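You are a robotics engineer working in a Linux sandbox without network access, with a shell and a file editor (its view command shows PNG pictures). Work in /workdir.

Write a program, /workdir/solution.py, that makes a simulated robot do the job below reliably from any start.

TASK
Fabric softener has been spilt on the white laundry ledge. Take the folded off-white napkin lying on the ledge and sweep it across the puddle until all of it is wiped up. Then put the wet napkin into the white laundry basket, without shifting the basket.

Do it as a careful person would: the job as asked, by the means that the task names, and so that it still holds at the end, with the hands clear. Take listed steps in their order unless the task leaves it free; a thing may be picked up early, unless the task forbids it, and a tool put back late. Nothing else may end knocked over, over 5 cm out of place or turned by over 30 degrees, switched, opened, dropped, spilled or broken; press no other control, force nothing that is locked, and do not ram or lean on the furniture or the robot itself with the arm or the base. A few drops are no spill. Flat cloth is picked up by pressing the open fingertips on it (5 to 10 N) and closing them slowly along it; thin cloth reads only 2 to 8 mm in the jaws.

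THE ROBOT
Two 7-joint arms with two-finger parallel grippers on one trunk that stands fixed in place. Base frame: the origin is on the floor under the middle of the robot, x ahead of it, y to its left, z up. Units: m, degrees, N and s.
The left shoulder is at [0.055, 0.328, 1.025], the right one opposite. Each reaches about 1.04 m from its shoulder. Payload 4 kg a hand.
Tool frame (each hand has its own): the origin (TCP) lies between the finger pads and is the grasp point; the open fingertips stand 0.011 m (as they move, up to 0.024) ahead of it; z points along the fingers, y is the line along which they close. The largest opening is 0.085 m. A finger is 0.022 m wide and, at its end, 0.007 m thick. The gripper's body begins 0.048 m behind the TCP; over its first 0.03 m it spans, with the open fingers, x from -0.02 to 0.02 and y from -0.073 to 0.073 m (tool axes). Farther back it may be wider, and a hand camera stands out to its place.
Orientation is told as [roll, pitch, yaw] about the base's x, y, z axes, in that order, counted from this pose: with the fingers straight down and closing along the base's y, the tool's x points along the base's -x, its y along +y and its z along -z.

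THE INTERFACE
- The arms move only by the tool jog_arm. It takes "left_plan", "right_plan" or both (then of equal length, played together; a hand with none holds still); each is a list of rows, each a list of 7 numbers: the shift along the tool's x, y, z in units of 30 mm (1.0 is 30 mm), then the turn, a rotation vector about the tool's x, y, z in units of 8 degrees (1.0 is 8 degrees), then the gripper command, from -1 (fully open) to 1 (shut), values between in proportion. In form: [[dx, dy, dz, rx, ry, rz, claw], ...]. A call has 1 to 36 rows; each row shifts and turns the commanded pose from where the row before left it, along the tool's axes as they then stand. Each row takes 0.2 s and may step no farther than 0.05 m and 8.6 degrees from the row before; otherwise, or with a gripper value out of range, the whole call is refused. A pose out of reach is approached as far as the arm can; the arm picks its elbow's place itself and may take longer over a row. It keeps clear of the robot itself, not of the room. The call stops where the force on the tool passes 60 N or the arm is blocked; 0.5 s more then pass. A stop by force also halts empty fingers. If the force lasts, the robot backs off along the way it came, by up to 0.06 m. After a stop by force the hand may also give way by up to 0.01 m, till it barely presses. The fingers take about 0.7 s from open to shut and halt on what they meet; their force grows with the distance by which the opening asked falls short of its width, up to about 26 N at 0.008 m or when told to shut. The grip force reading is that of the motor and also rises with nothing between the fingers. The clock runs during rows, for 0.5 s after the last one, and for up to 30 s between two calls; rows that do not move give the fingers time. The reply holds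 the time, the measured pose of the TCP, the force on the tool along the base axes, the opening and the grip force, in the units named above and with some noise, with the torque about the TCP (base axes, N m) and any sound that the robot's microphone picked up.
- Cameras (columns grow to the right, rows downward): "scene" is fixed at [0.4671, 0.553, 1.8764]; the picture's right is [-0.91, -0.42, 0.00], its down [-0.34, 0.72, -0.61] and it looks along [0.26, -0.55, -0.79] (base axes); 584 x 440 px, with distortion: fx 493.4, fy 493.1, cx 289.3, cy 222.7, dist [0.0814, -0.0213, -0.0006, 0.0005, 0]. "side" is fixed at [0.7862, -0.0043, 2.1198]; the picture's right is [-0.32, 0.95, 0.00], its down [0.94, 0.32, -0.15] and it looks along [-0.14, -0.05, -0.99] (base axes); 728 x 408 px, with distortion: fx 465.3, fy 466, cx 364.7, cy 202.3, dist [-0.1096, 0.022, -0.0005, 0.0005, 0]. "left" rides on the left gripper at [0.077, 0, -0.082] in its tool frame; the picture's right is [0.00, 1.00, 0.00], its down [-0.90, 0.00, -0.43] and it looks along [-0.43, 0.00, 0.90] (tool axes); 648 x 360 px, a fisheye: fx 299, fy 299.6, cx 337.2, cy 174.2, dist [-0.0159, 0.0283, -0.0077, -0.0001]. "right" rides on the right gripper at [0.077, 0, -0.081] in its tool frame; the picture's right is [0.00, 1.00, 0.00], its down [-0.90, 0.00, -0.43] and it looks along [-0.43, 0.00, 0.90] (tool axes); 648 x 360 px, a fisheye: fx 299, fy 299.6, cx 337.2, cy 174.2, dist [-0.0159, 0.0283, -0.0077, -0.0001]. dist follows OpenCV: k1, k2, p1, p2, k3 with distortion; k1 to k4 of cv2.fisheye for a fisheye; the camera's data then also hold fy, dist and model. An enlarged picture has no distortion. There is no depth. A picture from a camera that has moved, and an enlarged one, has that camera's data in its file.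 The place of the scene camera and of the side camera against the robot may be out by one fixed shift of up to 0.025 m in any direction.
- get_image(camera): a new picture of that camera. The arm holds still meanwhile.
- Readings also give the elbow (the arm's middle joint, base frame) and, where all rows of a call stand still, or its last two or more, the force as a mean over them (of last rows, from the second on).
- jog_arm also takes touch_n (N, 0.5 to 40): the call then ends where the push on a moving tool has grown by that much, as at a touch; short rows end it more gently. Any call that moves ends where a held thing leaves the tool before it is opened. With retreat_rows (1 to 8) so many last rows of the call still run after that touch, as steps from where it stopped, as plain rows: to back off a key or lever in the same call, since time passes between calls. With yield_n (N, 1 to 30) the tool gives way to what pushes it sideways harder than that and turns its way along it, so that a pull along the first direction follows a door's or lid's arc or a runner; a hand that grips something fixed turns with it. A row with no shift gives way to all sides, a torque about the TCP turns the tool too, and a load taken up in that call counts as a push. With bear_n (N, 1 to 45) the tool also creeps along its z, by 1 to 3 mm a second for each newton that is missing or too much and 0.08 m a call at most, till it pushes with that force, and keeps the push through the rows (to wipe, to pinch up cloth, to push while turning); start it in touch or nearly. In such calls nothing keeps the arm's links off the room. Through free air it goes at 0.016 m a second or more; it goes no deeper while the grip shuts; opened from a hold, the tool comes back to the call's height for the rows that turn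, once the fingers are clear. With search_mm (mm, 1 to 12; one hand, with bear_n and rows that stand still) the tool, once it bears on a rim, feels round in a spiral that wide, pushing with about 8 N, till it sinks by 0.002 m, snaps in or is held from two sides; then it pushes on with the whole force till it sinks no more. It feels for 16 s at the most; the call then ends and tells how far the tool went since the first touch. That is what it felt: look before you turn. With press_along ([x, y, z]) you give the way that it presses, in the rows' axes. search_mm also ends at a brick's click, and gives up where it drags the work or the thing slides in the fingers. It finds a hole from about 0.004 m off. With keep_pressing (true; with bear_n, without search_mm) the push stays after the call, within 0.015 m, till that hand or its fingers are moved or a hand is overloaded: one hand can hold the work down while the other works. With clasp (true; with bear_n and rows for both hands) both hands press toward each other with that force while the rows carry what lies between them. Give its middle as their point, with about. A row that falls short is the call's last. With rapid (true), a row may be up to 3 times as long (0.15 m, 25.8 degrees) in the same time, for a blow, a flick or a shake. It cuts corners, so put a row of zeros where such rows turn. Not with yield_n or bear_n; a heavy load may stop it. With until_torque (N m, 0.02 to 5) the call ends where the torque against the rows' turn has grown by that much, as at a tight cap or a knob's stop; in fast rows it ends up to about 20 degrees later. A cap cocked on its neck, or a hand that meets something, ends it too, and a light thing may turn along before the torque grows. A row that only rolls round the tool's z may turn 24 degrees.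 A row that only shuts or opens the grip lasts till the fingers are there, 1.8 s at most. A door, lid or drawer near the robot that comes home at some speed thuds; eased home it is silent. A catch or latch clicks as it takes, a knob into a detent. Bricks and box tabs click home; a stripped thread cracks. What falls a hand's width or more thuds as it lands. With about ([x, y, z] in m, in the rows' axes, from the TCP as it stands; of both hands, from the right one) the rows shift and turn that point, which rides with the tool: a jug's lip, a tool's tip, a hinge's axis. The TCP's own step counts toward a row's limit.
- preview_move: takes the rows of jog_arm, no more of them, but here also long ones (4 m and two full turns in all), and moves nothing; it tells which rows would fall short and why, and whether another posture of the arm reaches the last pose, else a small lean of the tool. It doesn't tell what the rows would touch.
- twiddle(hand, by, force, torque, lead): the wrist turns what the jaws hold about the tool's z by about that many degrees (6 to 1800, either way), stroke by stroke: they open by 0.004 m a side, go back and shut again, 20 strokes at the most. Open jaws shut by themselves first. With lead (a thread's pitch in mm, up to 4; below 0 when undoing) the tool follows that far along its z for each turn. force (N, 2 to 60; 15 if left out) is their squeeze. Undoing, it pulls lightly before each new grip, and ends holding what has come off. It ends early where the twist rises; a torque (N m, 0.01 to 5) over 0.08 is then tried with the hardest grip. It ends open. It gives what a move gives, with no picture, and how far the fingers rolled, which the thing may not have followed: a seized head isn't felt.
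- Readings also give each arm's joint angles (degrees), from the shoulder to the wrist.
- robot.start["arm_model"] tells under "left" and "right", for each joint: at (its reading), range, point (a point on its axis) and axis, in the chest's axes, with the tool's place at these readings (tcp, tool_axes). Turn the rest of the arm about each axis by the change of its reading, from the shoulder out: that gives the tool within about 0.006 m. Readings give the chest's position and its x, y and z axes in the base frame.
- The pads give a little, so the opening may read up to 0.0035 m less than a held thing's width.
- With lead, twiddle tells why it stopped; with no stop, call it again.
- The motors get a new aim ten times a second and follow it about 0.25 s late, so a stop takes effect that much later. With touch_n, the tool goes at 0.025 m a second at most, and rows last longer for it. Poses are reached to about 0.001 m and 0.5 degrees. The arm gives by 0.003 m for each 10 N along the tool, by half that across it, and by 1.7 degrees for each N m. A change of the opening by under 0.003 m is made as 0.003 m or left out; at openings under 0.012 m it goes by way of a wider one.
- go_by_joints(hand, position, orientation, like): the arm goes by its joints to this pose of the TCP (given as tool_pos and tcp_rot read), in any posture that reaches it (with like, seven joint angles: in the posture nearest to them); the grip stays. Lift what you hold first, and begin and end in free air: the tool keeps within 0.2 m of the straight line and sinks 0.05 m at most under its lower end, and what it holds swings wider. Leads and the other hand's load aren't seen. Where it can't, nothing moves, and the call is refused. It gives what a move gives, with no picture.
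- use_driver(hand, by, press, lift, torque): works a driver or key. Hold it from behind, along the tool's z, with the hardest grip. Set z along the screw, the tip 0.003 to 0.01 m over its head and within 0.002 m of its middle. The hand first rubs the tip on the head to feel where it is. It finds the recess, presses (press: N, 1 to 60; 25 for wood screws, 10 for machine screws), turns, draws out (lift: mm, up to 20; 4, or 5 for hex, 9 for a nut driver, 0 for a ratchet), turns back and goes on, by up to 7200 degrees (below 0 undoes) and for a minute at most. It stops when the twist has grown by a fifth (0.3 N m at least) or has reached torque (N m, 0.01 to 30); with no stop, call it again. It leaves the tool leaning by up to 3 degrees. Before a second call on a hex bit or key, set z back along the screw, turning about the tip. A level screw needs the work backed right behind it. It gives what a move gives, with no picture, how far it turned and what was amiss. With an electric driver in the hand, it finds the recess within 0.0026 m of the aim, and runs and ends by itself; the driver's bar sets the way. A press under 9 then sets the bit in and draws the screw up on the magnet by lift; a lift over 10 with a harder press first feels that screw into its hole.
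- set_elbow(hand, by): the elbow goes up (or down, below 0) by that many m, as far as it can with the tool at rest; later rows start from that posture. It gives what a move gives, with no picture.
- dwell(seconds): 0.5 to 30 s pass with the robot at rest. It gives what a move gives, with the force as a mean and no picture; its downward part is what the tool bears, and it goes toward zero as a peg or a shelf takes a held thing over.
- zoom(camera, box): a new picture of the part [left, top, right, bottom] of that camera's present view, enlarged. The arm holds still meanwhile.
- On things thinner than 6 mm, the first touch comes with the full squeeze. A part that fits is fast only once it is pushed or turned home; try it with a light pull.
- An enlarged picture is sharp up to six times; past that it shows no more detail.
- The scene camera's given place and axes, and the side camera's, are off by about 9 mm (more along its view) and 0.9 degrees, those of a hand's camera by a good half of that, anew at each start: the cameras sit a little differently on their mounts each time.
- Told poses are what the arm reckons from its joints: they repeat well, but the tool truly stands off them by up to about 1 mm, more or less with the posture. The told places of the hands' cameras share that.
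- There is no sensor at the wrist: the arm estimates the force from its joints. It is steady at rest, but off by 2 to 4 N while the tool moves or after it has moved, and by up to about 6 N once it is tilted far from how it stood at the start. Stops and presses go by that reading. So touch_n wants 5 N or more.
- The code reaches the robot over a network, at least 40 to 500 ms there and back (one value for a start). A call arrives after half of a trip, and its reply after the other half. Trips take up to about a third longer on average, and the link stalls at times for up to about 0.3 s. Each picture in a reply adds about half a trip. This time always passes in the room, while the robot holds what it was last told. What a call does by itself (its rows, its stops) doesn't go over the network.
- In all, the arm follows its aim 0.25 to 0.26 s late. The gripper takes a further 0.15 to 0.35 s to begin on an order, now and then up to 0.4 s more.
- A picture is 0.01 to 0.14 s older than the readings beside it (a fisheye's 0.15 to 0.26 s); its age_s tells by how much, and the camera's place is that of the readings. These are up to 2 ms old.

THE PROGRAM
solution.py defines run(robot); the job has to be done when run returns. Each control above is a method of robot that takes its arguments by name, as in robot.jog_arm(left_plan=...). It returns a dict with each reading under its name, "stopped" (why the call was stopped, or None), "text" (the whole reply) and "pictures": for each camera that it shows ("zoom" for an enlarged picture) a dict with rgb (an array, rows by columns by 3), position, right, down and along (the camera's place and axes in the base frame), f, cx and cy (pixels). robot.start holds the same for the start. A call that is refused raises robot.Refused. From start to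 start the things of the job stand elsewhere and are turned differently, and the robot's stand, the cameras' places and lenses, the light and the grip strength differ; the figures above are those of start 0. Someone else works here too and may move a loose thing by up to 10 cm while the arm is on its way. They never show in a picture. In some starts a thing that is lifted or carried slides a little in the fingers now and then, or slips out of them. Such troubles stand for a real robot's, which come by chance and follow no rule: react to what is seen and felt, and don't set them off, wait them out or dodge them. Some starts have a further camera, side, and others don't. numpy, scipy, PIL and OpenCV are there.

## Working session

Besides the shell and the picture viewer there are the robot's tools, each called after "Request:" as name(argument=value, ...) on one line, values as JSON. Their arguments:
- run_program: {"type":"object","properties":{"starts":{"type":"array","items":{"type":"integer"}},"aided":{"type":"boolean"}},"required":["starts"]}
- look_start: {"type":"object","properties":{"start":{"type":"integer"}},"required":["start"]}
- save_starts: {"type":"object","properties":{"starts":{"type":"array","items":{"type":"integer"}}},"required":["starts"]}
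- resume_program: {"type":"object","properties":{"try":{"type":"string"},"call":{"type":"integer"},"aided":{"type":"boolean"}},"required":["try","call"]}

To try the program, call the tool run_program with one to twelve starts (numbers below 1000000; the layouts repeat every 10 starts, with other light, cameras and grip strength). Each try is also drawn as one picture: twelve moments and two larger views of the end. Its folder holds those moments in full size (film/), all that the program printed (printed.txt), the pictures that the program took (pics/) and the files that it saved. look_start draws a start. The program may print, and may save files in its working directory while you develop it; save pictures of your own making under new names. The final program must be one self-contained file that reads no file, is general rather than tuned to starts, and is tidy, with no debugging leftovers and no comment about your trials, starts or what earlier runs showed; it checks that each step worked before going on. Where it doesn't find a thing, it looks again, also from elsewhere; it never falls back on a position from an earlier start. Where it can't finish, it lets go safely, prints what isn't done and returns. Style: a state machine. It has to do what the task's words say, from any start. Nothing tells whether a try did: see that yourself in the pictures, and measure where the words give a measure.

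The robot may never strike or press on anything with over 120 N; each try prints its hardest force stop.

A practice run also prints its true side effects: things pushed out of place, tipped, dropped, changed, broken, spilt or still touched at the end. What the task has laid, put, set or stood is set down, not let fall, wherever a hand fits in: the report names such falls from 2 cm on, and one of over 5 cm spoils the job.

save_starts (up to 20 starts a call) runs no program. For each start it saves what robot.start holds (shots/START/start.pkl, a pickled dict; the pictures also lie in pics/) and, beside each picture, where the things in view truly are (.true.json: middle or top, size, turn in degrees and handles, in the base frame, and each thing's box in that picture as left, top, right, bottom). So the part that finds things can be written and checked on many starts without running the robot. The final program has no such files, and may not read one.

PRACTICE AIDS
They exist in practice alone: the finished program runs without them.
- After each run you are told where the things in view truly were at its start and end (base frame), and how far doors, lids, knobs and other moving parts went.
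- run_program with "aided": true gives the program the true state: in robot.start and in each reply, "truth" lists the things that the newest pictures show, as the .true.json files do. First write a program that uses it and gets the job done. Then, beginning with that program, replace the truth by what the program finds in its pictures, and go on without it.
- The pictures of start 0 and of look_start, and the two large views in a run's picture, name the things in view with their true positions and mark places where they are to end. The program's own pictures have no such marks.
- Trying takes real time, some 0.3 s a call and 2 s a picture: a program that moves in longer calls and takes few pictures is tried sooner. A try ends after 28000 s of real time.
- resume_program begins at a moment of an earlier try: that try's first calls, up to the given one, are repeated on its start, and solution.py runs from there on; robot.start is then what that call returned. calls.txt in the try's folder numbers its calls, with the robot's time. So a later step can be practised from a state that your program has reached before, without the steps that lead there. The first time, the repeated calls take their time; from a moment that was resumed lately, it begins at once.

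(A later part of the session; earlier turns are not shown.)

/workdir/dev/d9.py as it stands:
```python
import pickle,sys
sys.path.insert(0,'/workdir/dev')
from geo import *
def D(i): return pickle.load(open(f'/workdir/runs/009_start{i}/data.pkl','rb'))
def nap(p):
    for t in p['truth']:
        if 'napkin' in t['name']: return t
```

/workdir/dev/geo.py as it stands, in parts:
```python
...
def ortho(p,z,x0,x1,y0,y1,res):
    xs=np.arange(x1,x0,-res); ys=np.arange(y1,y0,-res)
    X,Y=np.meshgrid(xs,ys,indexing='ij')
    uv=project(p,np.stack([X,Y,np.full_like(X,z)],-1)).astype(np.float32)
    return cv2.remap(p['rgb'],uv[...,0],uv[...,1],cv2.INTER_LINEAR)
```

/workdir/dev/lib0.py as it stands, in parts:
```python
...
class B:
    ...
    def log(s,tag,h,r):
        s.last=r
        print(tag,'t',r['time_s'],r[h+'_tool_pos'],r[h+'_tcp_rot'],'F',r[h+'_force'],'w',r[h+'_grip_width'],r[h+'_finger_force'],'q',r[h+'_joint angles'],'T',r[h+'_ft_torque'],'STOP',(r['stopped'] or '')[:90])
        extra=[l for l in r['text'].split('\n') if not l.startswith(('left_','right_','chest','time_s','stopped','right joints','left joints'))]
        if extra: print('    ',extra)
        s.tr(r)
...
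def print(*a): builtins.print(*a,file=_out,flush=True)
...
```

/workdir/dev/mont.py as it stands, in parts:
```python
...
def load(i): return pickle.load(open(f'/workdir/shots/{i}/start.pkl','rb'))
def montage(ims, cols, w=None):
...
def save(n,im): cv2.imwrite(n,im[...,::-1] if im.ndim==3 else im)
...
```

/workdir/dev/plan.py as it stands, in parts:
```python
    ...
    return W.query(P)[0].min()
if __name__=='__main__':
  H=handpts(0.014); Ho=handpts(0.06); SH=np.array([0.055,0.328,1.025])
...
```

View /workdir/dev/o.png

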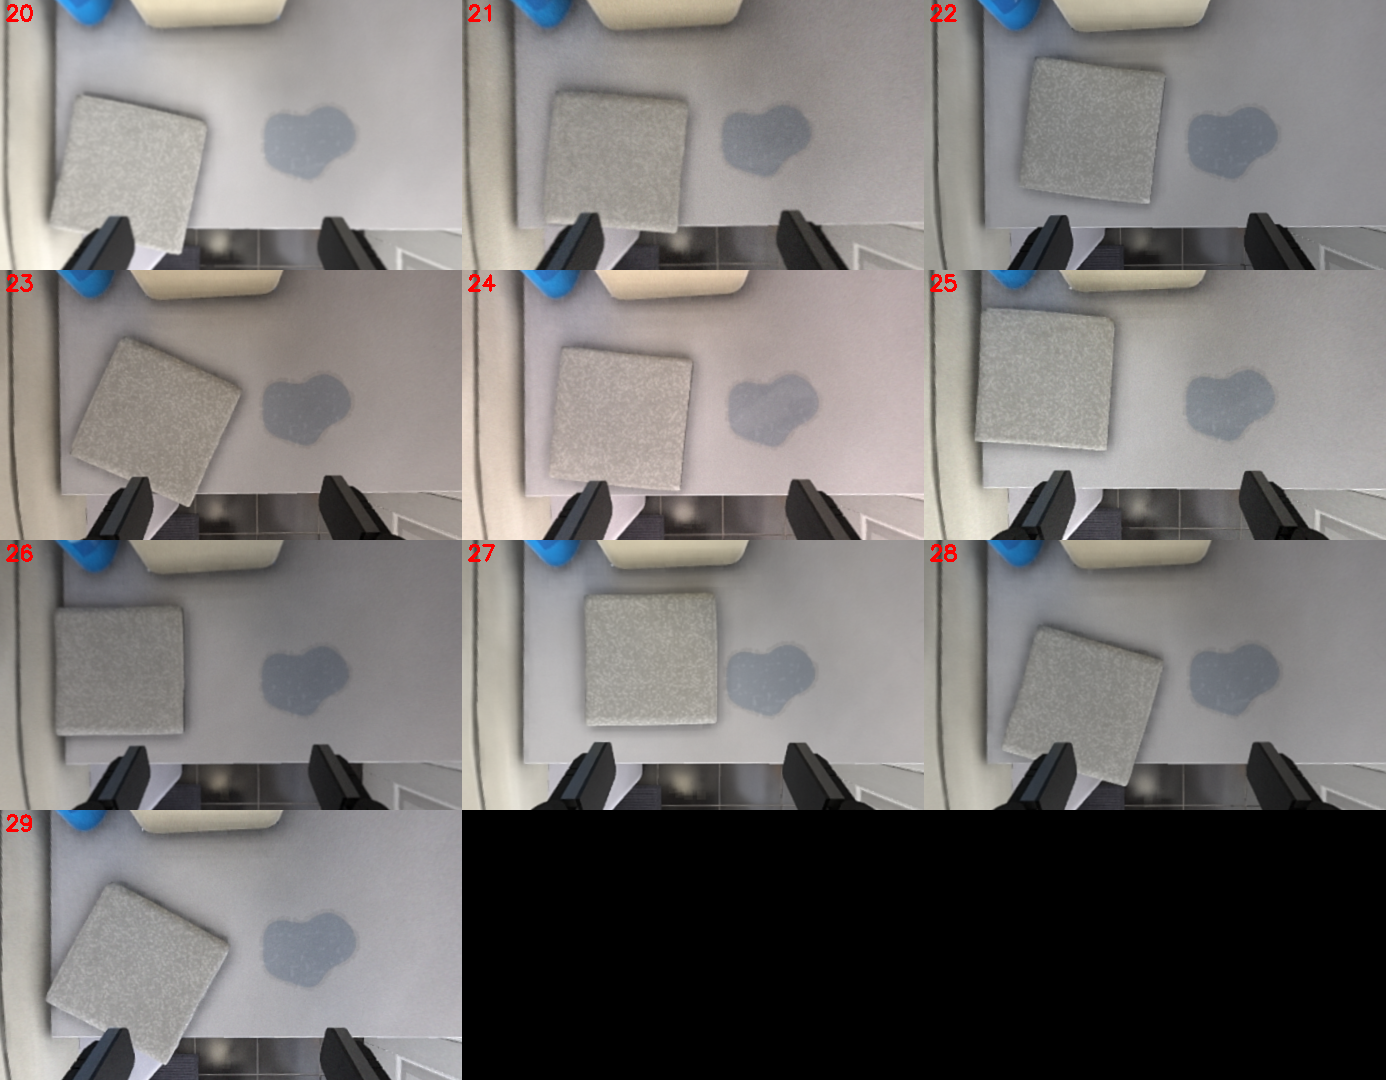

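```bash
cd /workdir; cat dev/e1.py; echo; echo ---; cat dev/e2.py; echo ---; cat runs/002_start10/printed.txt | cut -c1-330 | head -50; echo; cat runs/003_start10/printed.txt runs/003_start10/log.txt | cut -c1-300 | head -70
```

```text
def run(robot):
    b=B(robot); h='right'
    T={t['name']:t for t in robot.start['truth']}
    n=np.array(T['folded napkin']['centre']); bk=np.array(T['white laundry basket']['top']); off=bk-[0.835,0.185,0.937]
    pud=np.array([0.775,-0.44,0.9])+off
    b.go(h,[([0.5,-0.33,1.13],lean(12,0,90)),([0.66,-0.33,1.13],lean(25))],turn=8.5)
    b.pic('right','look1')
    b.go(h,[([n[0],n[1],0.96],lean(20))])
    b.pic('right','look2')
    b.go(h,[([n[0],n[1],0.90],lean(20))],step=0.004,touch_n=6,tag='touch')
    b.zoom('side',n); 
    b.play(h,[[0,0,0,0,0,0,-1]]*5+[[0,0,0,0,0,0,float(g)] for g in np.linspace(-1,1,20)]+[[0,0,0,0,0,0,1]]*4,'pinch',bear_n=8,press_along=b.down(h))
    b.pic('right','pinch'); b.zoom('side',n)
    p,R=b.pose(h)
    b.go(h,[(p+[0,0,0.04],None)],step=0.01); b.pic('right'); b.zoom('side',n)
    b.go(h,[(p+[0,0,0.12],None)],step=0.01); b.pic('right'); b.zoom('side',n+[0,0,0.05]); b.zoom('scene',n+[0,0,0.05])
    b.go(h,[(pud+[0,0.03,0.1],None)],step=0.02); 
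    b.go(h,[(pud+[0,0.03,0.0],None)],step=0.004,touch_n=6,tag='touch'); b.pic('right'); b.zoom('side',pud)
    p,R=b.pose(h)
    b.go(h,[(p+[0,-0.12,0],None),(p+[0,0.03,0],None)],step=0.01,bear_n=6,press_along=b.down(h),tag='wipe'); b.pic('right'); b.zoom('side',pud)
    b.go(h,[(p+[0,0.03,0.08],None),(n+[0,0,0.1],None)],step=0.02); b.pic('right'); b.zoom('side',pud)

---
def run(robot):
    b=B(robot); h='right'
    T={t['name']:t for t in robot.start['truth']}
    n=np.array(T['folded napkin']['centre'])
    b.go(h,[([0.5,-0.33,1.13],lean(0,0,90)),([0.66,-0.3,1.05],lean(0,0,150))],turn=8.5)
    for spin,F,dx in [(191,8,0),(101,8,0),(191,15,0),(191,8,-0.04)]:
        b.go(h,[([n[0]+dx,n[1],0.96],lean(0,0,spin))],grip=-1)
        b.go(h,[([n[0]+dx,n[1],0.90],None)],step=0.004,touch_n=6,tag='touch')
        b.play(h,[[0,0,0,0,0,0,-1]]*5+[[0,0,0,0,0,0,float(g)] for g in np.linspace(-1,1,27)]+[[0,0,0,0,0,0,1]]*4,'pinch',bear_n=F)
        b.pic('right'); b.zoom('side',n)
        p,R=b.pose(h)
        r=b.go(h,[(p+[0,0,0.03],None)],step=0.01); b.zoom('side',n)
        if r[h+'_grip_width']>0.001: 
            b.go(h,[(p+[0,0,0.1],None)],step=0.01); b.zoom('side',n); b.pic('right')
            break
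---
go t 5.0 [0.6604, -0.33, 1.1308] [0.1, 25.2, 179.9] F [-1.4, 0.3, -0.6] w 0.0852 0.0 q [152.1, -25.0, 138.0, 70.7, 21.7, 65.5, -12.4] el [0.2208, -0.3971, 1.408] STOP None []
     ["right joints allow a turn about the tool's z of: [170.0, -210.0]"]
     truth {'name': 'folded napkin', 'centre': [0.726, -0.221, 0.907], 'size': [0.164, 0.164, 0.014], 'yaw': -101.0, 'tilt': 0, 'foot_top_z': [0.9, 0.914]}
     truth {'name': 'folded napkin', 'centre': [0.726, -0.221, 0.907], 'size': [0.164, 0.164, 0.014], 'yaw': -101.0, 'tilt': 0, 'foot_top_z': [0.9, 0.914]}
go t 7.4 [0.7247, -0.2197, 0.9592] [0.1, 19.9, -180.0] F [0.3, 0.2, -0.2] w 0.0852 0.1 q [168.1, -45.9, 136.3, 69.0, 42.1, 59.5, -34.0] el [0.3559, -0.3761, 1.3209] STOP None []
     ["right joints allow a turn about the tool's z of: [150.0, -220.0]"]
     truth {'name': 'folded napkin', 'centre': [0.726, -0.221, 0.907], 'size': [0.164, 0.164, 0.014], 'yaw': -101.0, 'tilt': 0, 'foot_top_z': [0.9, 0.914]}
     truth {'name': 'folded napkin', 'centre': [0.726, -0.221, 0.907], 'size': [0.164, 0.164, 0.014], 'yaw': -101.0, 'tilt': 0, 'foot_top_z': [0.9, 0.914]}
touch t 10.4 [0.7255, -0.2213, 0.9265] [0.0, 20.0, 180.0] F [-0.8, -0.2, 1.5] w 0.0852 0.4 q [167.8, -47.7, 137.1, 72.1, 44.2, 55.3, -36.2] el [0.3651, -0.3791, 1.311] STOP stopped in row 11 (right hand): the force on the tool changed by as much as was asked; the commanded pose now lies on the row's line, as far along as the too
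     ["right joints allow a turn about the tool's z of: [150.0, -220.0]", "stopped in row 11 (right hand): the force on the tool changed by as much as was asked; the commanded pose now lies on the row's line, as far along as the tool got"]
     truth {'name': 'folded napkin', 'centre': [0.726, -0.221, 0.906], 'size': [0.164, 0.164, 0.014], 'yaw': -101.0, 'tilt': 0, 'foot_top_z': [0.899, 0.913]}
pinch t 18.2 [0.7251, -0.2231, 0.9372] [0.1, 20.3, -179.9] F [-1.4, -1.1, 7.6] w 0.0 14.7 q [167.2, -47.0, 136.2, 71.9, 44.3, 56.2, -35.9] el [0.3609, -0.3819, 1.315] STOP None []
     ["right joints allow a turn about the tool's z of: [150.0, -220.0]"]
     truth {'name': 'folded napkin', 'centre': [0.728, -0.22, 0.906], 'size': [0.164, 0.164, 0.014], 'yaw': -102.0, 'tilt': 0, 'foot_top_z': [0.899, 0.913]}
     truth {'name': 'folded napkin', 'centre': [0.728, -0.22, 0.906], 'size': [0.164, 0.164, 0.014], 'yaw': -102.0, 'tilt': 0, 'foot_top_z': [0.899, 0.913]}
go t 19.7 [0.7255, -0.222, 0.956] [-0.3, 20.1, -179.9] F [-1.0, 0.2, -0.6] w 0.0 20.2 q [166.9, -46.4, 134.7, 69.6, 43.4, 59.1, -34.5] el [0.3581, -0.3831, 1.3179] STOP stopped in row 4 (right hand): the held thing left the tool; the commanded pose is now the measured one []
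     ["right joints allow a turn about the tool's z of: [150.0, -220.0]", 'stopped in row 4 (right hand): the held thing left the tool; the commanded pose is now the measured one']
     truth {'name': 'folded napkin', 'centre': [0.728, -0.22, 0.907], 'size': [0.164, 0.164, 0.014], 'yaw': -102.0, 'tilt': 0, 'foot_top_z': [0.9, 0.914]}
     truth {'name': 'folded napkin', 'centre': [0.728, -0.22, 0.907], 'size': [0.164, 0.164, 0.014], 'yaw': -102.0, 'tilt': 0, 'foot_top_z': [0.9, 0.914]}
go t 22.9 [0.7247, -0.2236, 1.0578] [-0.3, 20.1, -179.9] F [-0.2, -0.3, -1.1] w 0.0 19.8 q [168.2, -43.0, 131.4, 56.3, 39.8, 73.7, -27.8] el [0.341, -0.3721, 1.3361] STOP None []
     ["right joints allow a turn about the tool's z of: [150.0, -210.0]"]
     truth {'name': 'folded napkin', 'centre': [0.728, -0.22, 0.907], 'size': [0.164, 0.164, 0.014], 'yaw': -102.0, 'tilt': 0, 'foot_top_z': [0.9, 0.914]}
     truth {'name': 'folded napkin', 'centre': [0.728, -0.22, 0.907], 'size': [0.164, 0.164, 0.014], 'yaw': -102.0, 'tilt': 0, 'foot_top_z': [0.9, 0.914]}
go t 26.3 [0.7751, -0.4098, 0.9992] [-0.4, 20.0, -179.9] F [-0.8, 0.7, -0.6] w 0.0 20.4 q [152.4, -52.4, 128.8, 50.7, 41.1, 70.4, -9.7] el [0.3602, -0.4689, 1.2849] STOP None []
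     ["right joints allow a turn about the tool's z of: [180.0, -190.0]"]
     truth {'name': 'folded napkin', 'centre': [0.728, -0.22, 0.907], 'size': [0.164, 0.164, 0.014], 'yaw': -102.0, 'tilt': 0, 'foot_top_z': [0.9, 0.914]}
touch t 31.2 [0.7744, -0.4098, 0.926] [-0.3, 20.0, -179.9] F [0.5, 0.3, 1.0] w 0.0 20.0 q [151.0, -55.0, 131.5, 59.9, 43.1, 60.0, -13.6] el [0.367, -0.482, 1.27] STOP stopped in row 22 (right hand): the force on the tool changed by as much as was asked; the commanded pose now lies on the row's line, as far along as the tool got 
     ["right joints allow a turn about the tool's z of: [180.0, -200.0]", "stopped in row 22 (right hand): the force on the tool changed by as much as was asked; the commanded pose now lies on the row's line, as far along as the tool got"]
     truth {'name': 'folded napkin', 'centre': [0.728, -0.22, 0.907], 'size': [0.164, 0.164, 0.014], 'yaw': -102.0, 'tilt': 0, 'foot_top_z': [0.9, 0.914]}
     truth {'name': 'folded napkin', 'centre': [0.728, -0.22, 0.907], 'size': [0.164, 0.164, 0.014], 'yaw': -102.0, 'tilt': 0, 'foot_top_z': [0.9, 0.914]}
wipe t 38.0 [0.7751, -0.3853, 0.926] [0.2, 20.4, 179.9] F [-1.2, -4.6, 7.1] w 0.0 20.2 q [152.4, -55.2, 129.3, 61.3, 46.9, 60.1, -18.5] el [0.371, -0.4749, 1.269] STOP None []
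     ["right joints allow a turn about the tool's z of: [180.0, -200.0]"]
     truth {'name': 'folded napkin', 'centre': [0.728, -0.22, 0.907], 'size': [0.164, 0.164, 0.014], 'yaw': -102.0, 'tilt': 0, 'foot_top_z': [0.9, 0.914]}
     truth {'name': 'folded napkin', 'centre': [0.728, -0.22, 0.907], 'size': [0.164, 0.164, 0.014], 'yaw': -102.0, 'tilt': 0, 'foot_top_z': [0.9, 0.914]}
go t 41.8 [0.7245, -0.2167, 1.0029] [-0.1, 20.1, -179.9] F [0.5, -0.1, -0.5] w 0.0 20.2 q [166.1, -46.0, 127.9, 64.2, 45.9, 67.4, -34.3] el [0.3543, -0.386, 1.321] STOP None []
     ["right joints allow a turn about the tool's z of: [150.0, -220.0]"]
     truth {'name': 'folded napkin', 'centre': [0.728, -0.22, 0.907], 'size': [0.164, 0.164, 0.014], 'yaw': -102.0, 'tilt': 0, 'foot_top_z': [0.9, 0.914]}
     truth {'name': 'folded napkin', 'centre': [0.728, -0.22, 0.907], 'size': [0.164, 0.164, 0.014], 'yaw': -102.0, 'tilt': 0, 'foot_top_z': [0.9, 0.914]}

go t 4.6 [0.6597, -0.2993, 1.0506] [-0.1, -0.1, -150.0] F [-0.6, 0.1, -0.8] w 0.0852 0.0 q [167.5, -46.6, 139.8, 42.8, 28.1, 97.4, 16.2] el [0.3588, -0.3791, 1.317] STOP None []
     ["right joints allow a turn about the tool's z of: [200.0, -170.0]"]
     truth {'name': 'folded napkin', 'centre': [0.726, -0.221, 0.907], 'size': [0.164, 0.164, 0.014], 'yaw': -101.0, 'tilt': 0, 'foot_top_z': [0.9, 0.914]}
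go t 7.2 [0.7252, -0.2221, 0.9592] [0.0, 0.1, 169.0] F [0.9, -0.5, -1.5] w 0.0852 0.1 q [175.4, -69.5, 95.2, 28.0, 75.7, 105.5, -35.5] el [0.4522, -0.349, 1.1781] STOP None []
     ["right joints allow a turn about the tool's z of: [140.0, -210.0]"]
     truth {'name': 'folded napkin', 'centre': [0.726, -0.221, 0.907], 'size': [0.164, 0.164, 0.014], 'yaw': -101.0, 'tilt': 0, 'foot_top_z': [0.9, 0.914]}
touch t 10.2 [0.7265, -0.2207, 0.9236] [0.0, 0.0, 169.0] F [-0.3, -0.2, 1.0] w 0.0852 0.2 q [173.2, -71.9, 95.3, 34.0, 75.5, 102.0, -38.8] el [0.457, -0.3651, 1.1622] STOP stopped in row 12 (right hand): the force on the tool changed by as much as was asked; the commanded pose now lies on the row's 
     ["right joints allow a turn about the tool's z of: [140.0, -210.0]", "stopped in row 12 (right hand): the force on the tool changed by as much as was asked; the commanded pose now lies on the row's line, as far along as the tool got"]
     truth {'name': 'folded napkin', 'centre': [0.726, -0.221, 0.906], 'size': [0.164, 0.164, 0.014], 'yaw': -102.0, 'tilt': 0, 'foot_top_z': [0.899, 0.913]}
pinch t 23.2 [0.7262, -0.2205, 0.9354] [0.2, 0.0, 169.0] F [-1.8, -0.9, 8.1] w 0.0 7.0 q [174.2, -71.1, 95.5, 31.8, 75.4, 103.3, -37.7] el [0.455, -0.3581, 1.167] STOP None []
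     ["right joints allow a turn about the tool's z of: [140.0, -210.0]"]
     truth {'name': 'folded napkin', 'centre': [0.726, -0.221, 0.906], 'size': [0.164, 0.164, 0.014], 'yaw': -102.0, 'tilt': 0, 'foot_top_z': [0.899, 0.913]}
     truth {'name': 'folded napkin', 'centre': [0.726, -0.221, 0.906], 'size': [0.164, 0.164, 0.014], 'yaw': -102.0, 'tilt': 0, 'foot_top_z': [0.899, 0.913]}
go t 24.7 [0.7264, -0.2207, 0.953] [0.2, 0.0, 169.0] F [-0.7, 0.9, -0.9] w 0.0 0.0 q [175.7, -69.9, 95.8, 28.0, 75.5, 105.1, -35.6] el [0.4529, -0.3468, 1.1749] STOP stopped in row 4 (right hand): the held thing left the tool; the commanded pose is now the measured one []
     ["right joints allow a turn about the tool's z of: [140.0, -210.0]", 'stopped in row 4 (right hand): the held thing left the tool; the commanded pose is now the measured one']
     truth {'name': 'folded napkin', 'centre': [0.726, -0.221, 0.907], 'size': [0.164, 0.164, 0.014], 'yaw': -102.0, 'tilt': 0, 'foot_top_z': [0.9, 0.914]}
go t 28.1 [0.7259, -0.2225, 0.959] [0.1, 0.2, -108.6] F [0.2, -0.4, -2.2] w 0.0852 0.1 q [175.3, -68.9, 98.1, 28.0, 72.7, 104.6, 47.3] el [0.45, -0.349, 1.1821] STOP None []
     ['right hand out of reach, approached as far as the arm can: row 13 (row 13: joint 1 at its end (1 is at the shoulder); short by 0.002 m and 7.0 degrees)', "right joints allow a turn about the tool's z of: [220.0, -130.0]"]
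     truth {'name': 'folded napkin', 'centre': [0.726, -0.221, 0.907], 'size': [0.164, 0.164, 0.014], 'yaw': -102.0, 'tilt': 0, 'foot_top_z': [0.9, 0.914]}
touch t 30.9 [0.727, -0.2222, 0.9247] [0.0, 0.2, -108.6] F [0.2, 0.6, 0.9] w 0.0852 0.0 q [172.9, -70.5, 100.2, 34.1, 70.5, 100.3, 44.2] el [0.4529, -0.366, 1.1709] STOP stopped in row 11 (right hand): the force on the tool changed by as much as was asked; the commanded pose now lies on the row's li
     ["right joints allow a turn about the tool's z of: [220.0, -130.0]", "stopped in row 11 (right hand): the force on the tool changed by as much as was asked; the commanded pose now lies on the row's line, as far along as the tool got"]
     truth {'name': 'folded napkin', 'centre': [0.726, -0.221, 0.907], 'size': [0.164, 0.164, 0.014], 'yaw': -102.0, 'tilt': 0, 'foot_top_z': [0.9, 0.914]}
pinch t 36.3 [0.7256, -0.2215, 0.9324] [0.0, 0.0, -108.5] F [0.2, -1.2, 2.5] w 0.0549 0.8 q [173.6, -70.0, 100.3, 32.9, 70.5, 101.3, 44.9] el [0.4521, -0.3608, 1.1741] STOP stopped in row 15 (right hand): the held thing left the tool; the commanded pose is now the measured one []
     ["right joints allow a turn about the tool's z of: [220.0, -130.0]", 'stopped in row 15 (right hand): the held thing left the tool; the commanded pose is now the measured one']
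     truth {'name': 'folded napkin', 'centre': [0.726, -0.222, 0.906], 'size': [0.164, 0.164, 0.014], 'yaw': -101.0, 'tilt': 0, 'foot_top_z': [0.899, 0.913]}
     truth {'name': 'folded napkin', 'centre': [0.726, -0.222, 0.906], 'size': [0.164, 0.164, 0.014], 'yaw': -101.0, 'tilt': 0, 'foot_top_z': [0.899, 0.913]}
go t 38.1 [0.7254, -0.2223, 0.9607] [0.3, 0.2, -108.5] F [0.8, -0.1, -0.4] w 0.0 18.3 q [175.2, -68.2, 100.2, 28.6, 70.6, 103.9, 47.2] el [0.4479, -0.35, 1.1867] STOP None []
     ["right joints allow a turn about the tool's z of: [220.0, -120.0]"]
     truth {'name': 'folded napkin', 'centre': [0.725, -0.221, 0.907], 'size': [0.164, 0.164, 0.014], 'yaw': -102.0, 'tilt': 0, 'foot_top_z': [0.9, 0.914]}
go t 39.5 [0.7257, -0.2234, 0.9602] [0.2, 0.2, -122.6] F [-0.2, -0.9, -2.4] w 0.0852 0.0 q [175.3, -68.1, 101.1, 28.3, 69.9, 103.8, 33.5] el [0.448, -0.349, 1.1871] STOP None []
     ['right hand out of reach, approached as far as the arm can: row 3 (row 3: joint 1 at its end (1 is at the shoulder); short by 0.002 m and 6.0 degrees)', "right joints allow a turn about the tool's z of: [210.0, -140.0]"]
     truth {'name': 'folded napkin', 'centre': [0.725, -0.221, 0.907], 'size': [0.164, 0.164, 0.014], 'yaw': -102.0, 'tilt': 0, 'foot_top_z': [0.9, 0.914]}
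touch t 42.3 [0.7251, -0.2219, 0.9247] [0.1, 0.2, -122.5] F [0.5, 0.7, -0.1] w 0.0852 0.2 q [172.6, -70.2, 100.8, 35.2, 69.9, 99.9, 29.8] el [0.452, -0.368, 1.1728] STOP stopped in row 11 (right hand): the force on the tool changed by as much as was asked; the commanded pose now lies on the row's li
     ["right joints allow a turn about the tool's z of: [210.0, -140.0]", "stopped in row 11 (right hand): the force on the tool changed by as much as was asked; the commanded pose now lies on the row's line, as far along as the tool got"]
     truth {'name': 'folded napkin', 'centre': [0.725, -0.221, 0.907], 'size': [0.164, 0.164, 0.014], 'yaw': -102.0, 'tilt': 0, 'foot_top_z': [0.9, 0.914]}
pinch t 48.6 [0.7251, -0.2203, 0.9362] [0.1, 0.4, -123.0] F [-0.9, -0.3, 2.2] w 0.0231 0.2 q [173.3, -69.5, 100.7, 33.5, 69.8, 100.9, 30.1] el [0.4509, -0.3628, 1.1781] STOP stopped in row 25 (right hand): the held thing left the tool; the commanded pose is now the measured one []
     ["right joints allow a turn about the tool's z of: [210.0, -140.0]", 'stopped in row 25 (right hand): the held thing left the tool; the commanded pose is now the measured one']
     truth {'name': 'folded napkin', 'centre': [0.731, -0.226, 0.906], 'size': [0.164, 0.164, 0.014], 'yaw': -103.0, 'tilt': 0, 'foot_top_z': [0.899, 0.913]}
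     truth {'name': 'folded napkin', 'centre': [0.731, -0.226, 0.906], 'size': [0.164, 0.164, 0.014], 'yaw': -103.0, 'tilt': 0, 'foot_top_z': [0.899, 0.913]}
go t 50.4 [0.7248, -0.2197, 0.9636] [0.2, 0.5, -122.9] F [-0.4, -0.1, -0.9] w 0.0 19.3 q [175.4, -68.9, 95.9, 28.3, 74.6, 105.3, 32.3] el [0.45, -0.349, 1.182] STOP None []
     ["right joints allow a turn about the tool's z of: [200.0, -140.0]"]
     truth {'name': 'folded napkin', 'centre': [0.731, -0.226, 0.907], 'size': [0.164, 0.164, 0.014], 'yaw': -103.0, 'tilt': 0, 'foot_top_z': [0.9, 0.914]}
go t 53.2 [0.6871, -0.2216, 0.9608] [0.1, 0.2, 168.6] F [1.2, 0.2, -2.2] w 0.0852 0.0 q [167.8, -65.5, 98.4, 46.3, 66.7, 100.9, -45.9] el [0.434, -0.3979, 1.2048] STOP None []
     ["right joints allow a turn about the tool's z of: [140.0, -220.0]"]
     truth {'name': 'folded napkin', 'centre': [0.731, -0.226, 0.907], 'size': [0.164, 0.164, 0.014], 'yaw': -103.0, 'tilt': 0, 'foot_top_z': [0.9, 0.914]}
touch t 56.2 [0.6857, -0.2211, 0.9241] [0.1, 0.1, 168.8] F [0.8, -0.1, -1.1] w 0.0852 0.4 q [166.1, -67.9, 98.9, 51.4, 67.3, 97.0, -48.4] el [0.439, -0.411, 1.1891] STOP stopped in row 12 (right hand): the force on the tool changed by as much as was asked; the commanded pose now lies on the row's li
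     ["right joints allow a turn about the tool's z of: [130.0, -220.0]", "stopped in row 12 (right hand): the force on the tool changed by as much as was asked; the commanded pose now lies on the row's line, as far along as the tool got"]
     truth {'name': 'folded napkin', 'centre': [0.731, -0.226, 0.907], 'size': [0.164, 0.164, 0.014], 'yaw': -103.0, 'tilt': 0, 'foot_top_z': [0.9, 0.914]}
pinch t 70.0 [0.6861, -0.221, 0.9352] [0.0, 0.2, 169.0] F [0.1, 0.7, 7.9] w 0.0 10.9 q [166.4, -67.1, 98.8, 50.3, 67.0, 97.9, -47.5] el [0.437, -0.408, 1.1949] STOP None []
     ["right joints allow a turn about the tool's z of: [130.0, -220.0]"]
     truth {'name': 'folded napkin', 'centre': [0.731, -0.226, 0.906], 'size': [0.164, 0.164, 0.014], 'yaw': -103.0, 'tilt': 0, 'foot_top_z': [0.899, 0.913]}
     truth {'name': 'folded napkin', 'centre': [0.731, -0.226, 0.906], 'size': [0.164, 0.164, 0.014], 'yaw': -103.0, 'tilt': 0, 'foot_top_z': [0.899, 0.913]}
go t 71.6 [0.6852, -0.2208, 0.9512] [0.0, 0.1, 169.2] F [0.0, 0.4, -2.0] w 0.0 1.2 q [167.2, -66.0, 98.6, 48.2, 66.5, 99.7, -46.4] el [0.4349, -0.4018, 1.2021] STOP stopped in row 4 (right hand): the held thing left the tool; the commanded pose is now the measured one []
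     ["right joints allow a turn about the tool's z of: [140.0, -220.0]", 'stopped in row 4 (right hand): the held thing left the tool; the commanded pose is now the measured one']
     truth {'name': 'folded napkin', 'centre': [0.731, -0.226, 0.907], 'size': [0.164, 0.164, 0.014], 'yaw': -103.0, 'tilt': 0, 'foot_top_z': [0.9, 0.914]}cat: runs/003_start10/log.txt: No such file or directory
```

```bash
cd /workdir/dev; cat > v1.py <<'E'
from d9 import *
import sys
ims=[]
name=sys.argv[1]
for i in [int(a) for a in sys.argv[2:]]:
    d=D(i); p=d[name]; o=d['off']
    im=ortho(p,0.91,0.58+o[0],0.98+o[0],-0.62+o[1],-0.02+o[1],0.0015)
    f=np.log(im.astype(np.float32)+8)
    L=f.mean(2); G=lambda a,s: cv2.GaussianBlur(a,(0,0),s)
    bp=G(L,0.8)-G(L,2.0)
    gx=cv2.Sobel(bp,cv2.CV_32F,1,0)/8; gy=cv2.Sobel(bp,cv2.CV_32F,0,1)/8
    a,b,c=G(gx*gx,2.5),G(gx*gy,2.5),G(gy*gy,2.5)
    lo=np.sqrt(np.maximum(0,(a+c)/2-np.sqrt((a-c)**2/4+b*b)))
    Y=G((f[...,0]+f[...,1])/2-f[...,2],1.2)
    Y-=np.median(Y[100:200,250:380])
    print(i,np.percentile(lo[100:200,330:390],[50,95]).round(4),np.percentile(lo[130:160,120:150],[5,50]).round(4),np.median(Y[130:160,120:150]).round(3))
    ims+= [im,np.clip(lo*50000,0,255).astype(np.uint8),np.clip(128+Y*1200,0,255).astype(np.uint8)]
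save('o.png',montage(ims,3))
E
python3 v1.py survey 20 21 23 26 25; python3 v1.py survey 20 21 22 23 24 25 26 27 28 29 >/dev/null;  python3 v1.py survey 20 21 23 26 >/dev/null
```

```text
20 [0.0007 0.0009] [0.0033 0.0045] 0.028
21 [0.0024 0.0031] [0.0043 0.0051] 0.025
23 [0.0014 0.0018] [0.0053 0.0068] 0.033
26 [0.0014 0.0018] [0.0045 0.0055] 0.036
25 [0.002  0.0026] [0.0062 0.0075] 0.025
```

View /workdir/dev/o.png

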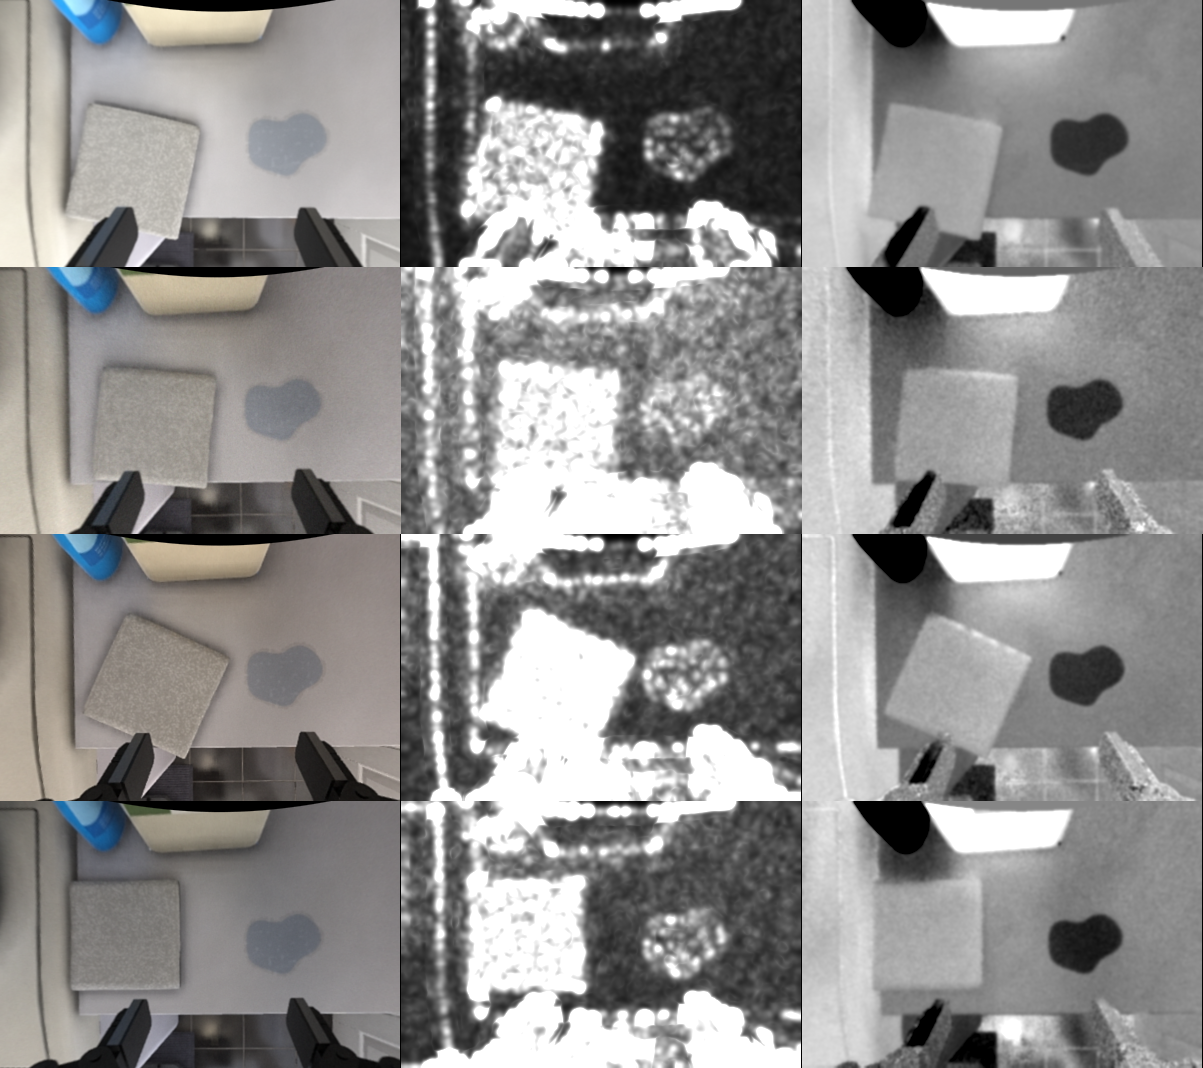

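```bash
cd /workdir/dev; ls ../runs/004_start10/pics/*right.png ../runs/006_start10/pics/*right.png ../runs/005_start10/pics/*right.png ../runs/007_start10/pics/*right.png; cat ../runs/004_start10/pics/000_right.json; cat > v2.py <<'E'
from d9 import *
import sys,glob,json
def loadpic(f):
    p=json.load(open(f[:-4]+'.json')); p['rgb']=cv2.imread(f)[...,::-1].copy(); return p
if __name__=='__main__':
  ims=[]
  for f in sys.argv[1:]:
    p=loadpic(f)
    im=ortho(p,0.903,0.58,0.98,-0.70,-0.10,0.0015)
    f_=np.log(im.astype(np.float32)+8)
    L=f_.mean(2); G=lambda a,s: cv2.GaussianBlur(a,(0,0),s)
    Y=G((f_[...,0]+f_[...,1])/2-f_[...,2],1.2)
    Y-=np.median(Y[100:200,150:300])
    cv2.putText(im,f[-13:-4],(5,20),0,0.6,(255,0,0),2)
    ims+= [im,np.clip(128+Y*1500,0,255).astype(np.uint8)]
  save('o.png',montage(ims,4))
E
python3 v2.py $(ls ../runs/004_start10/pics/*right.png | tail -n +2)
```

```text
../runs/004_start10/pics/000_right.png
../runs/004_start10/pics/002_right.png
../runs/004_start10/pics/008_right.png
../runs/004_start10/pics/010_right.png
../runs/004_start10/pics/013_right.png
../runs/004_start10/pics/019_right.png
../runs/004_start10/pics/023_right.png
../runs/005_start10/pics/000_right.png
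../runs/005_start10/pics/002_right.png
../runs/005_start10/pics/008_right.png
../runs/005_start10/pics/011_right.png
../runs/005_start10/pics/015_right.png
../runs/005_start10/pics/019_right.png
../runs/005_start10/pics/023_right.png
../runs/005_start10/pics/026_right.png
../runs/006_start10/pics/039_right.png
../runs/007_start10/pics/024_right.png
../runs/007_start10/pics/027_right.png
{"position": [0.2955, -0.336, 1.2103], "right": [0.0027, 1.0, -0.0014], "down": [0.9029, -0.0018, 0.4299], "along": [0.4299, -0.0024, -0.9029], "f": 299.0, "cx": 337.2, "cy": 174.2, "fy": 299.6, "dist": [-0.0159, 0.0283, -0.0077, -0.0001], "model": "fisheye", "age_s": 0.167}
```

View /workdir/dev/o.png

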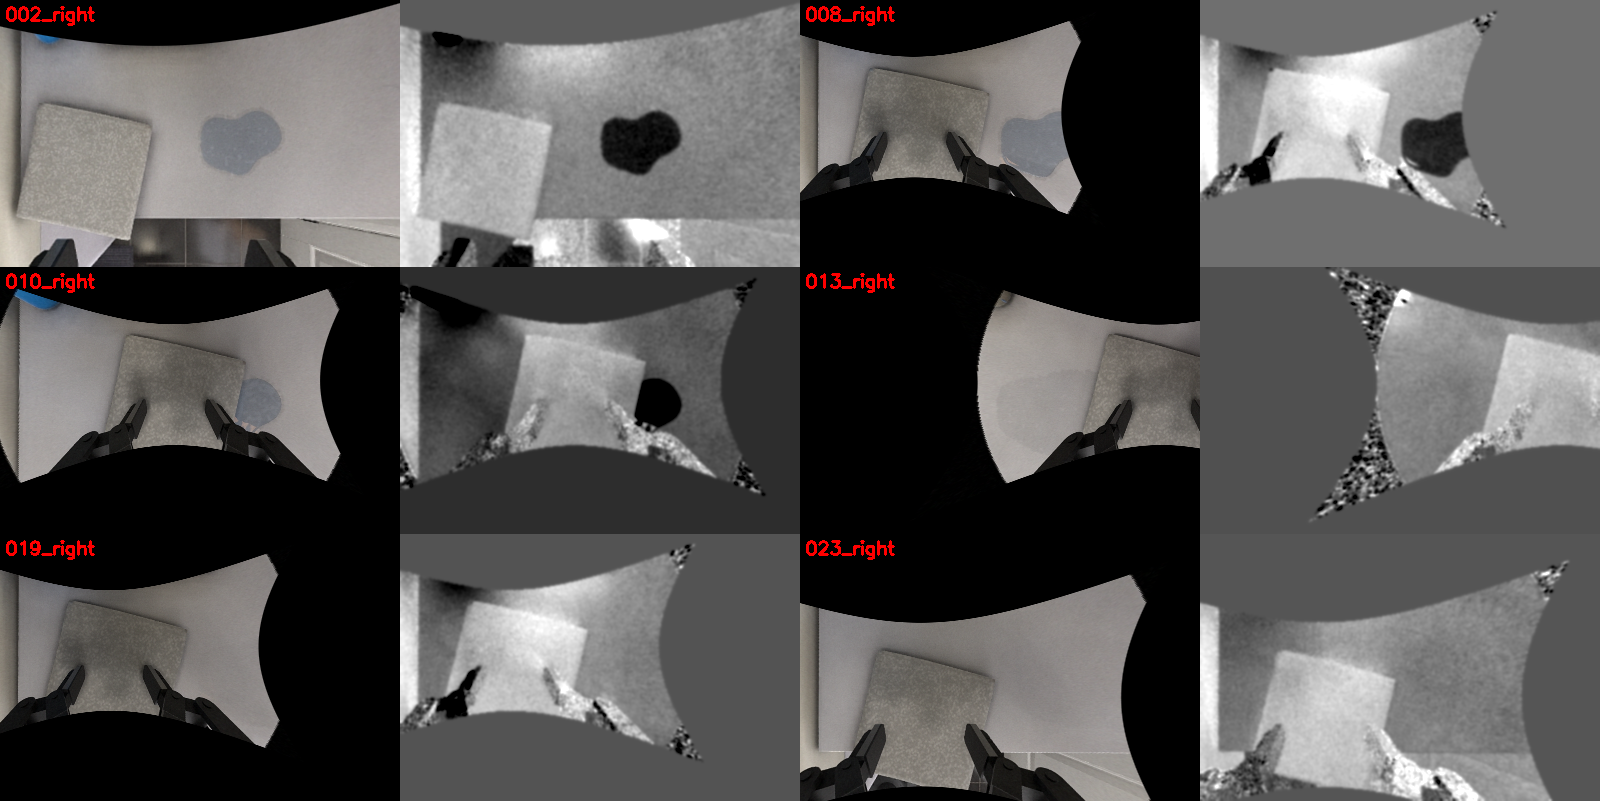

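```bash
cd /workdir/dev; cat > v3.py <<'E'
from v2 import *
ims=[]
for f in sys.argv[1:]:
    p=loadpic(f)
    im=ortho(p,0.9,0.62,0.92,-0.68,-0.22,0.0012)
    f_=np.log(im.astype(np.float32)+8)
    L=f_.mean(2); G=lambda a,s: cv2.GaussianBlur(a,(0,0),s)
    H=G(L,1.2)-G(L,8)
    cv2.putText(im,f[-13:-4],(5,20),0,0.6,(255,0,0),2)
    ims+= [im,np.clip(128+H*4000,0,255).astype(np.uint8)]
save('o.png',montage(ims,4))
E
python3 v3.py ../runs/004_start10/pics/0{02,13,19,23}_right.png ../runs/006_start10/pics/039_right.png ../runs/005_start10/pics/026_right.png; cat ../runs/004_start10/calls.txt | cut -c1-200; ls ../runs/006_start10/pics
```

```text
1 5.0 s jog_arm
2 5.1 s get_image
3 7.4 s jog_arm
4 9.6 s jog_arm
5 12.0 s jog_arm
6 12.1 s get_image
7 14.6 s jog_arm
8 14.7 s get_image
9 21.2 s jog_arm
10 21.3 s get_image
11 21.5 s zoom
12 21.7 s zoom
13 29.6 s jog_arm
14 30.6 s jog_arm
15 30.7 s get_image
16 30.9 s zoom
17 33.2 s jog_arm
18 34.2 s jog_arm
19 34.4 s get_image
028_zoom.json
028_zoom.png
033_zoom.json
033_zoom.png
034_zoom.json
034_zoom.png
037_zoom.json
037_zoom.png
038_zoom.json
038_zoom.png
039_right.json
039_right.png
042_zoom.json
042_zoom.png
043_zoom.json
043_zoom.png
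046_zoom.json
046_zoom.png
047_zoom.json
047_zoom.png
050_zoom.json
050_zoom.png
051_zoom.json
051_zoom.png
```

View /workdir/dev/o.png

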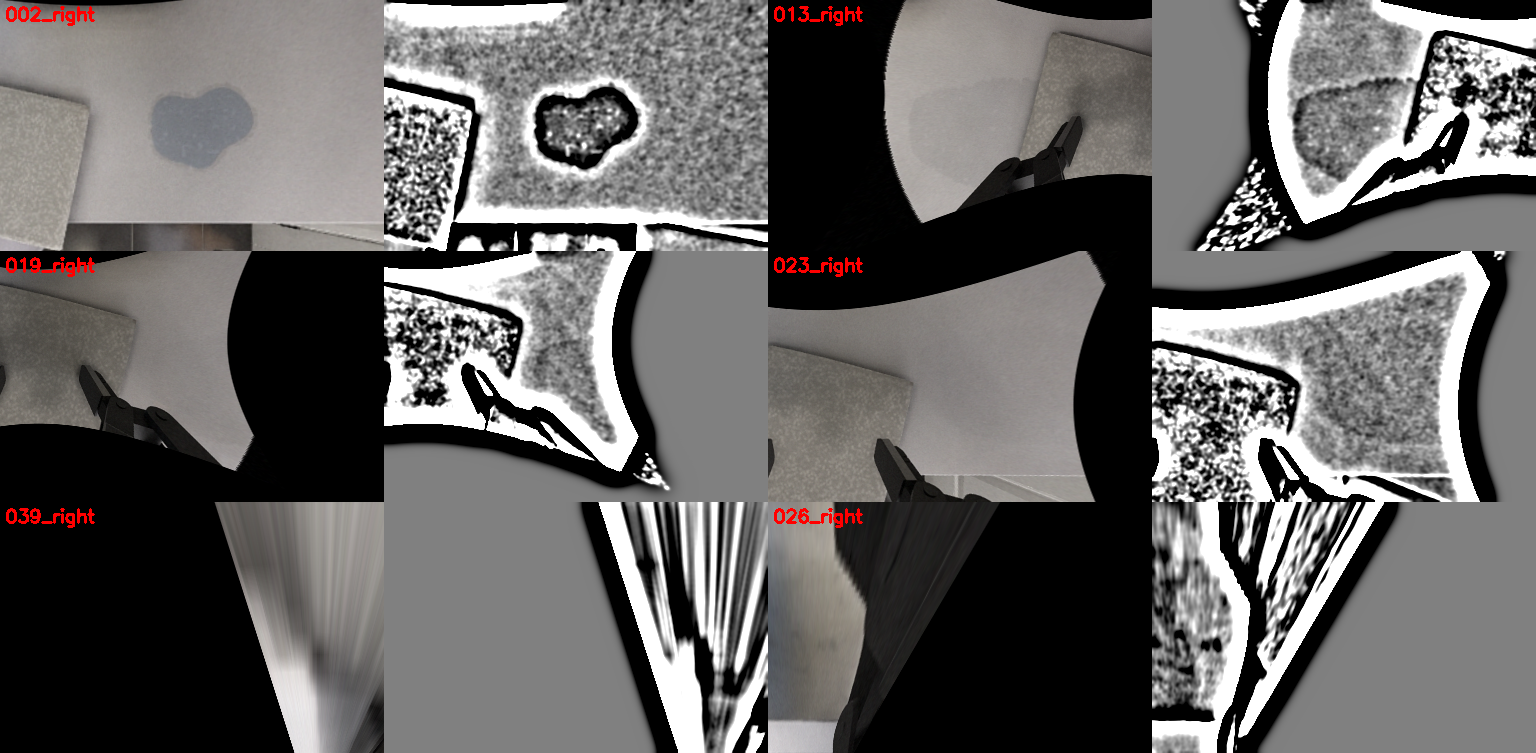

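```bash
cd /workdir/dev; python3 -c "
from d9 import *
ims=[]
for i in (20,21,25,27):
    d=D(i)
    ims+=[d['bfirst']['rgb'],d['bsurvey']['rgb']]
save('o.png',montage(ims,2))
"
```

```text
(no output)
```

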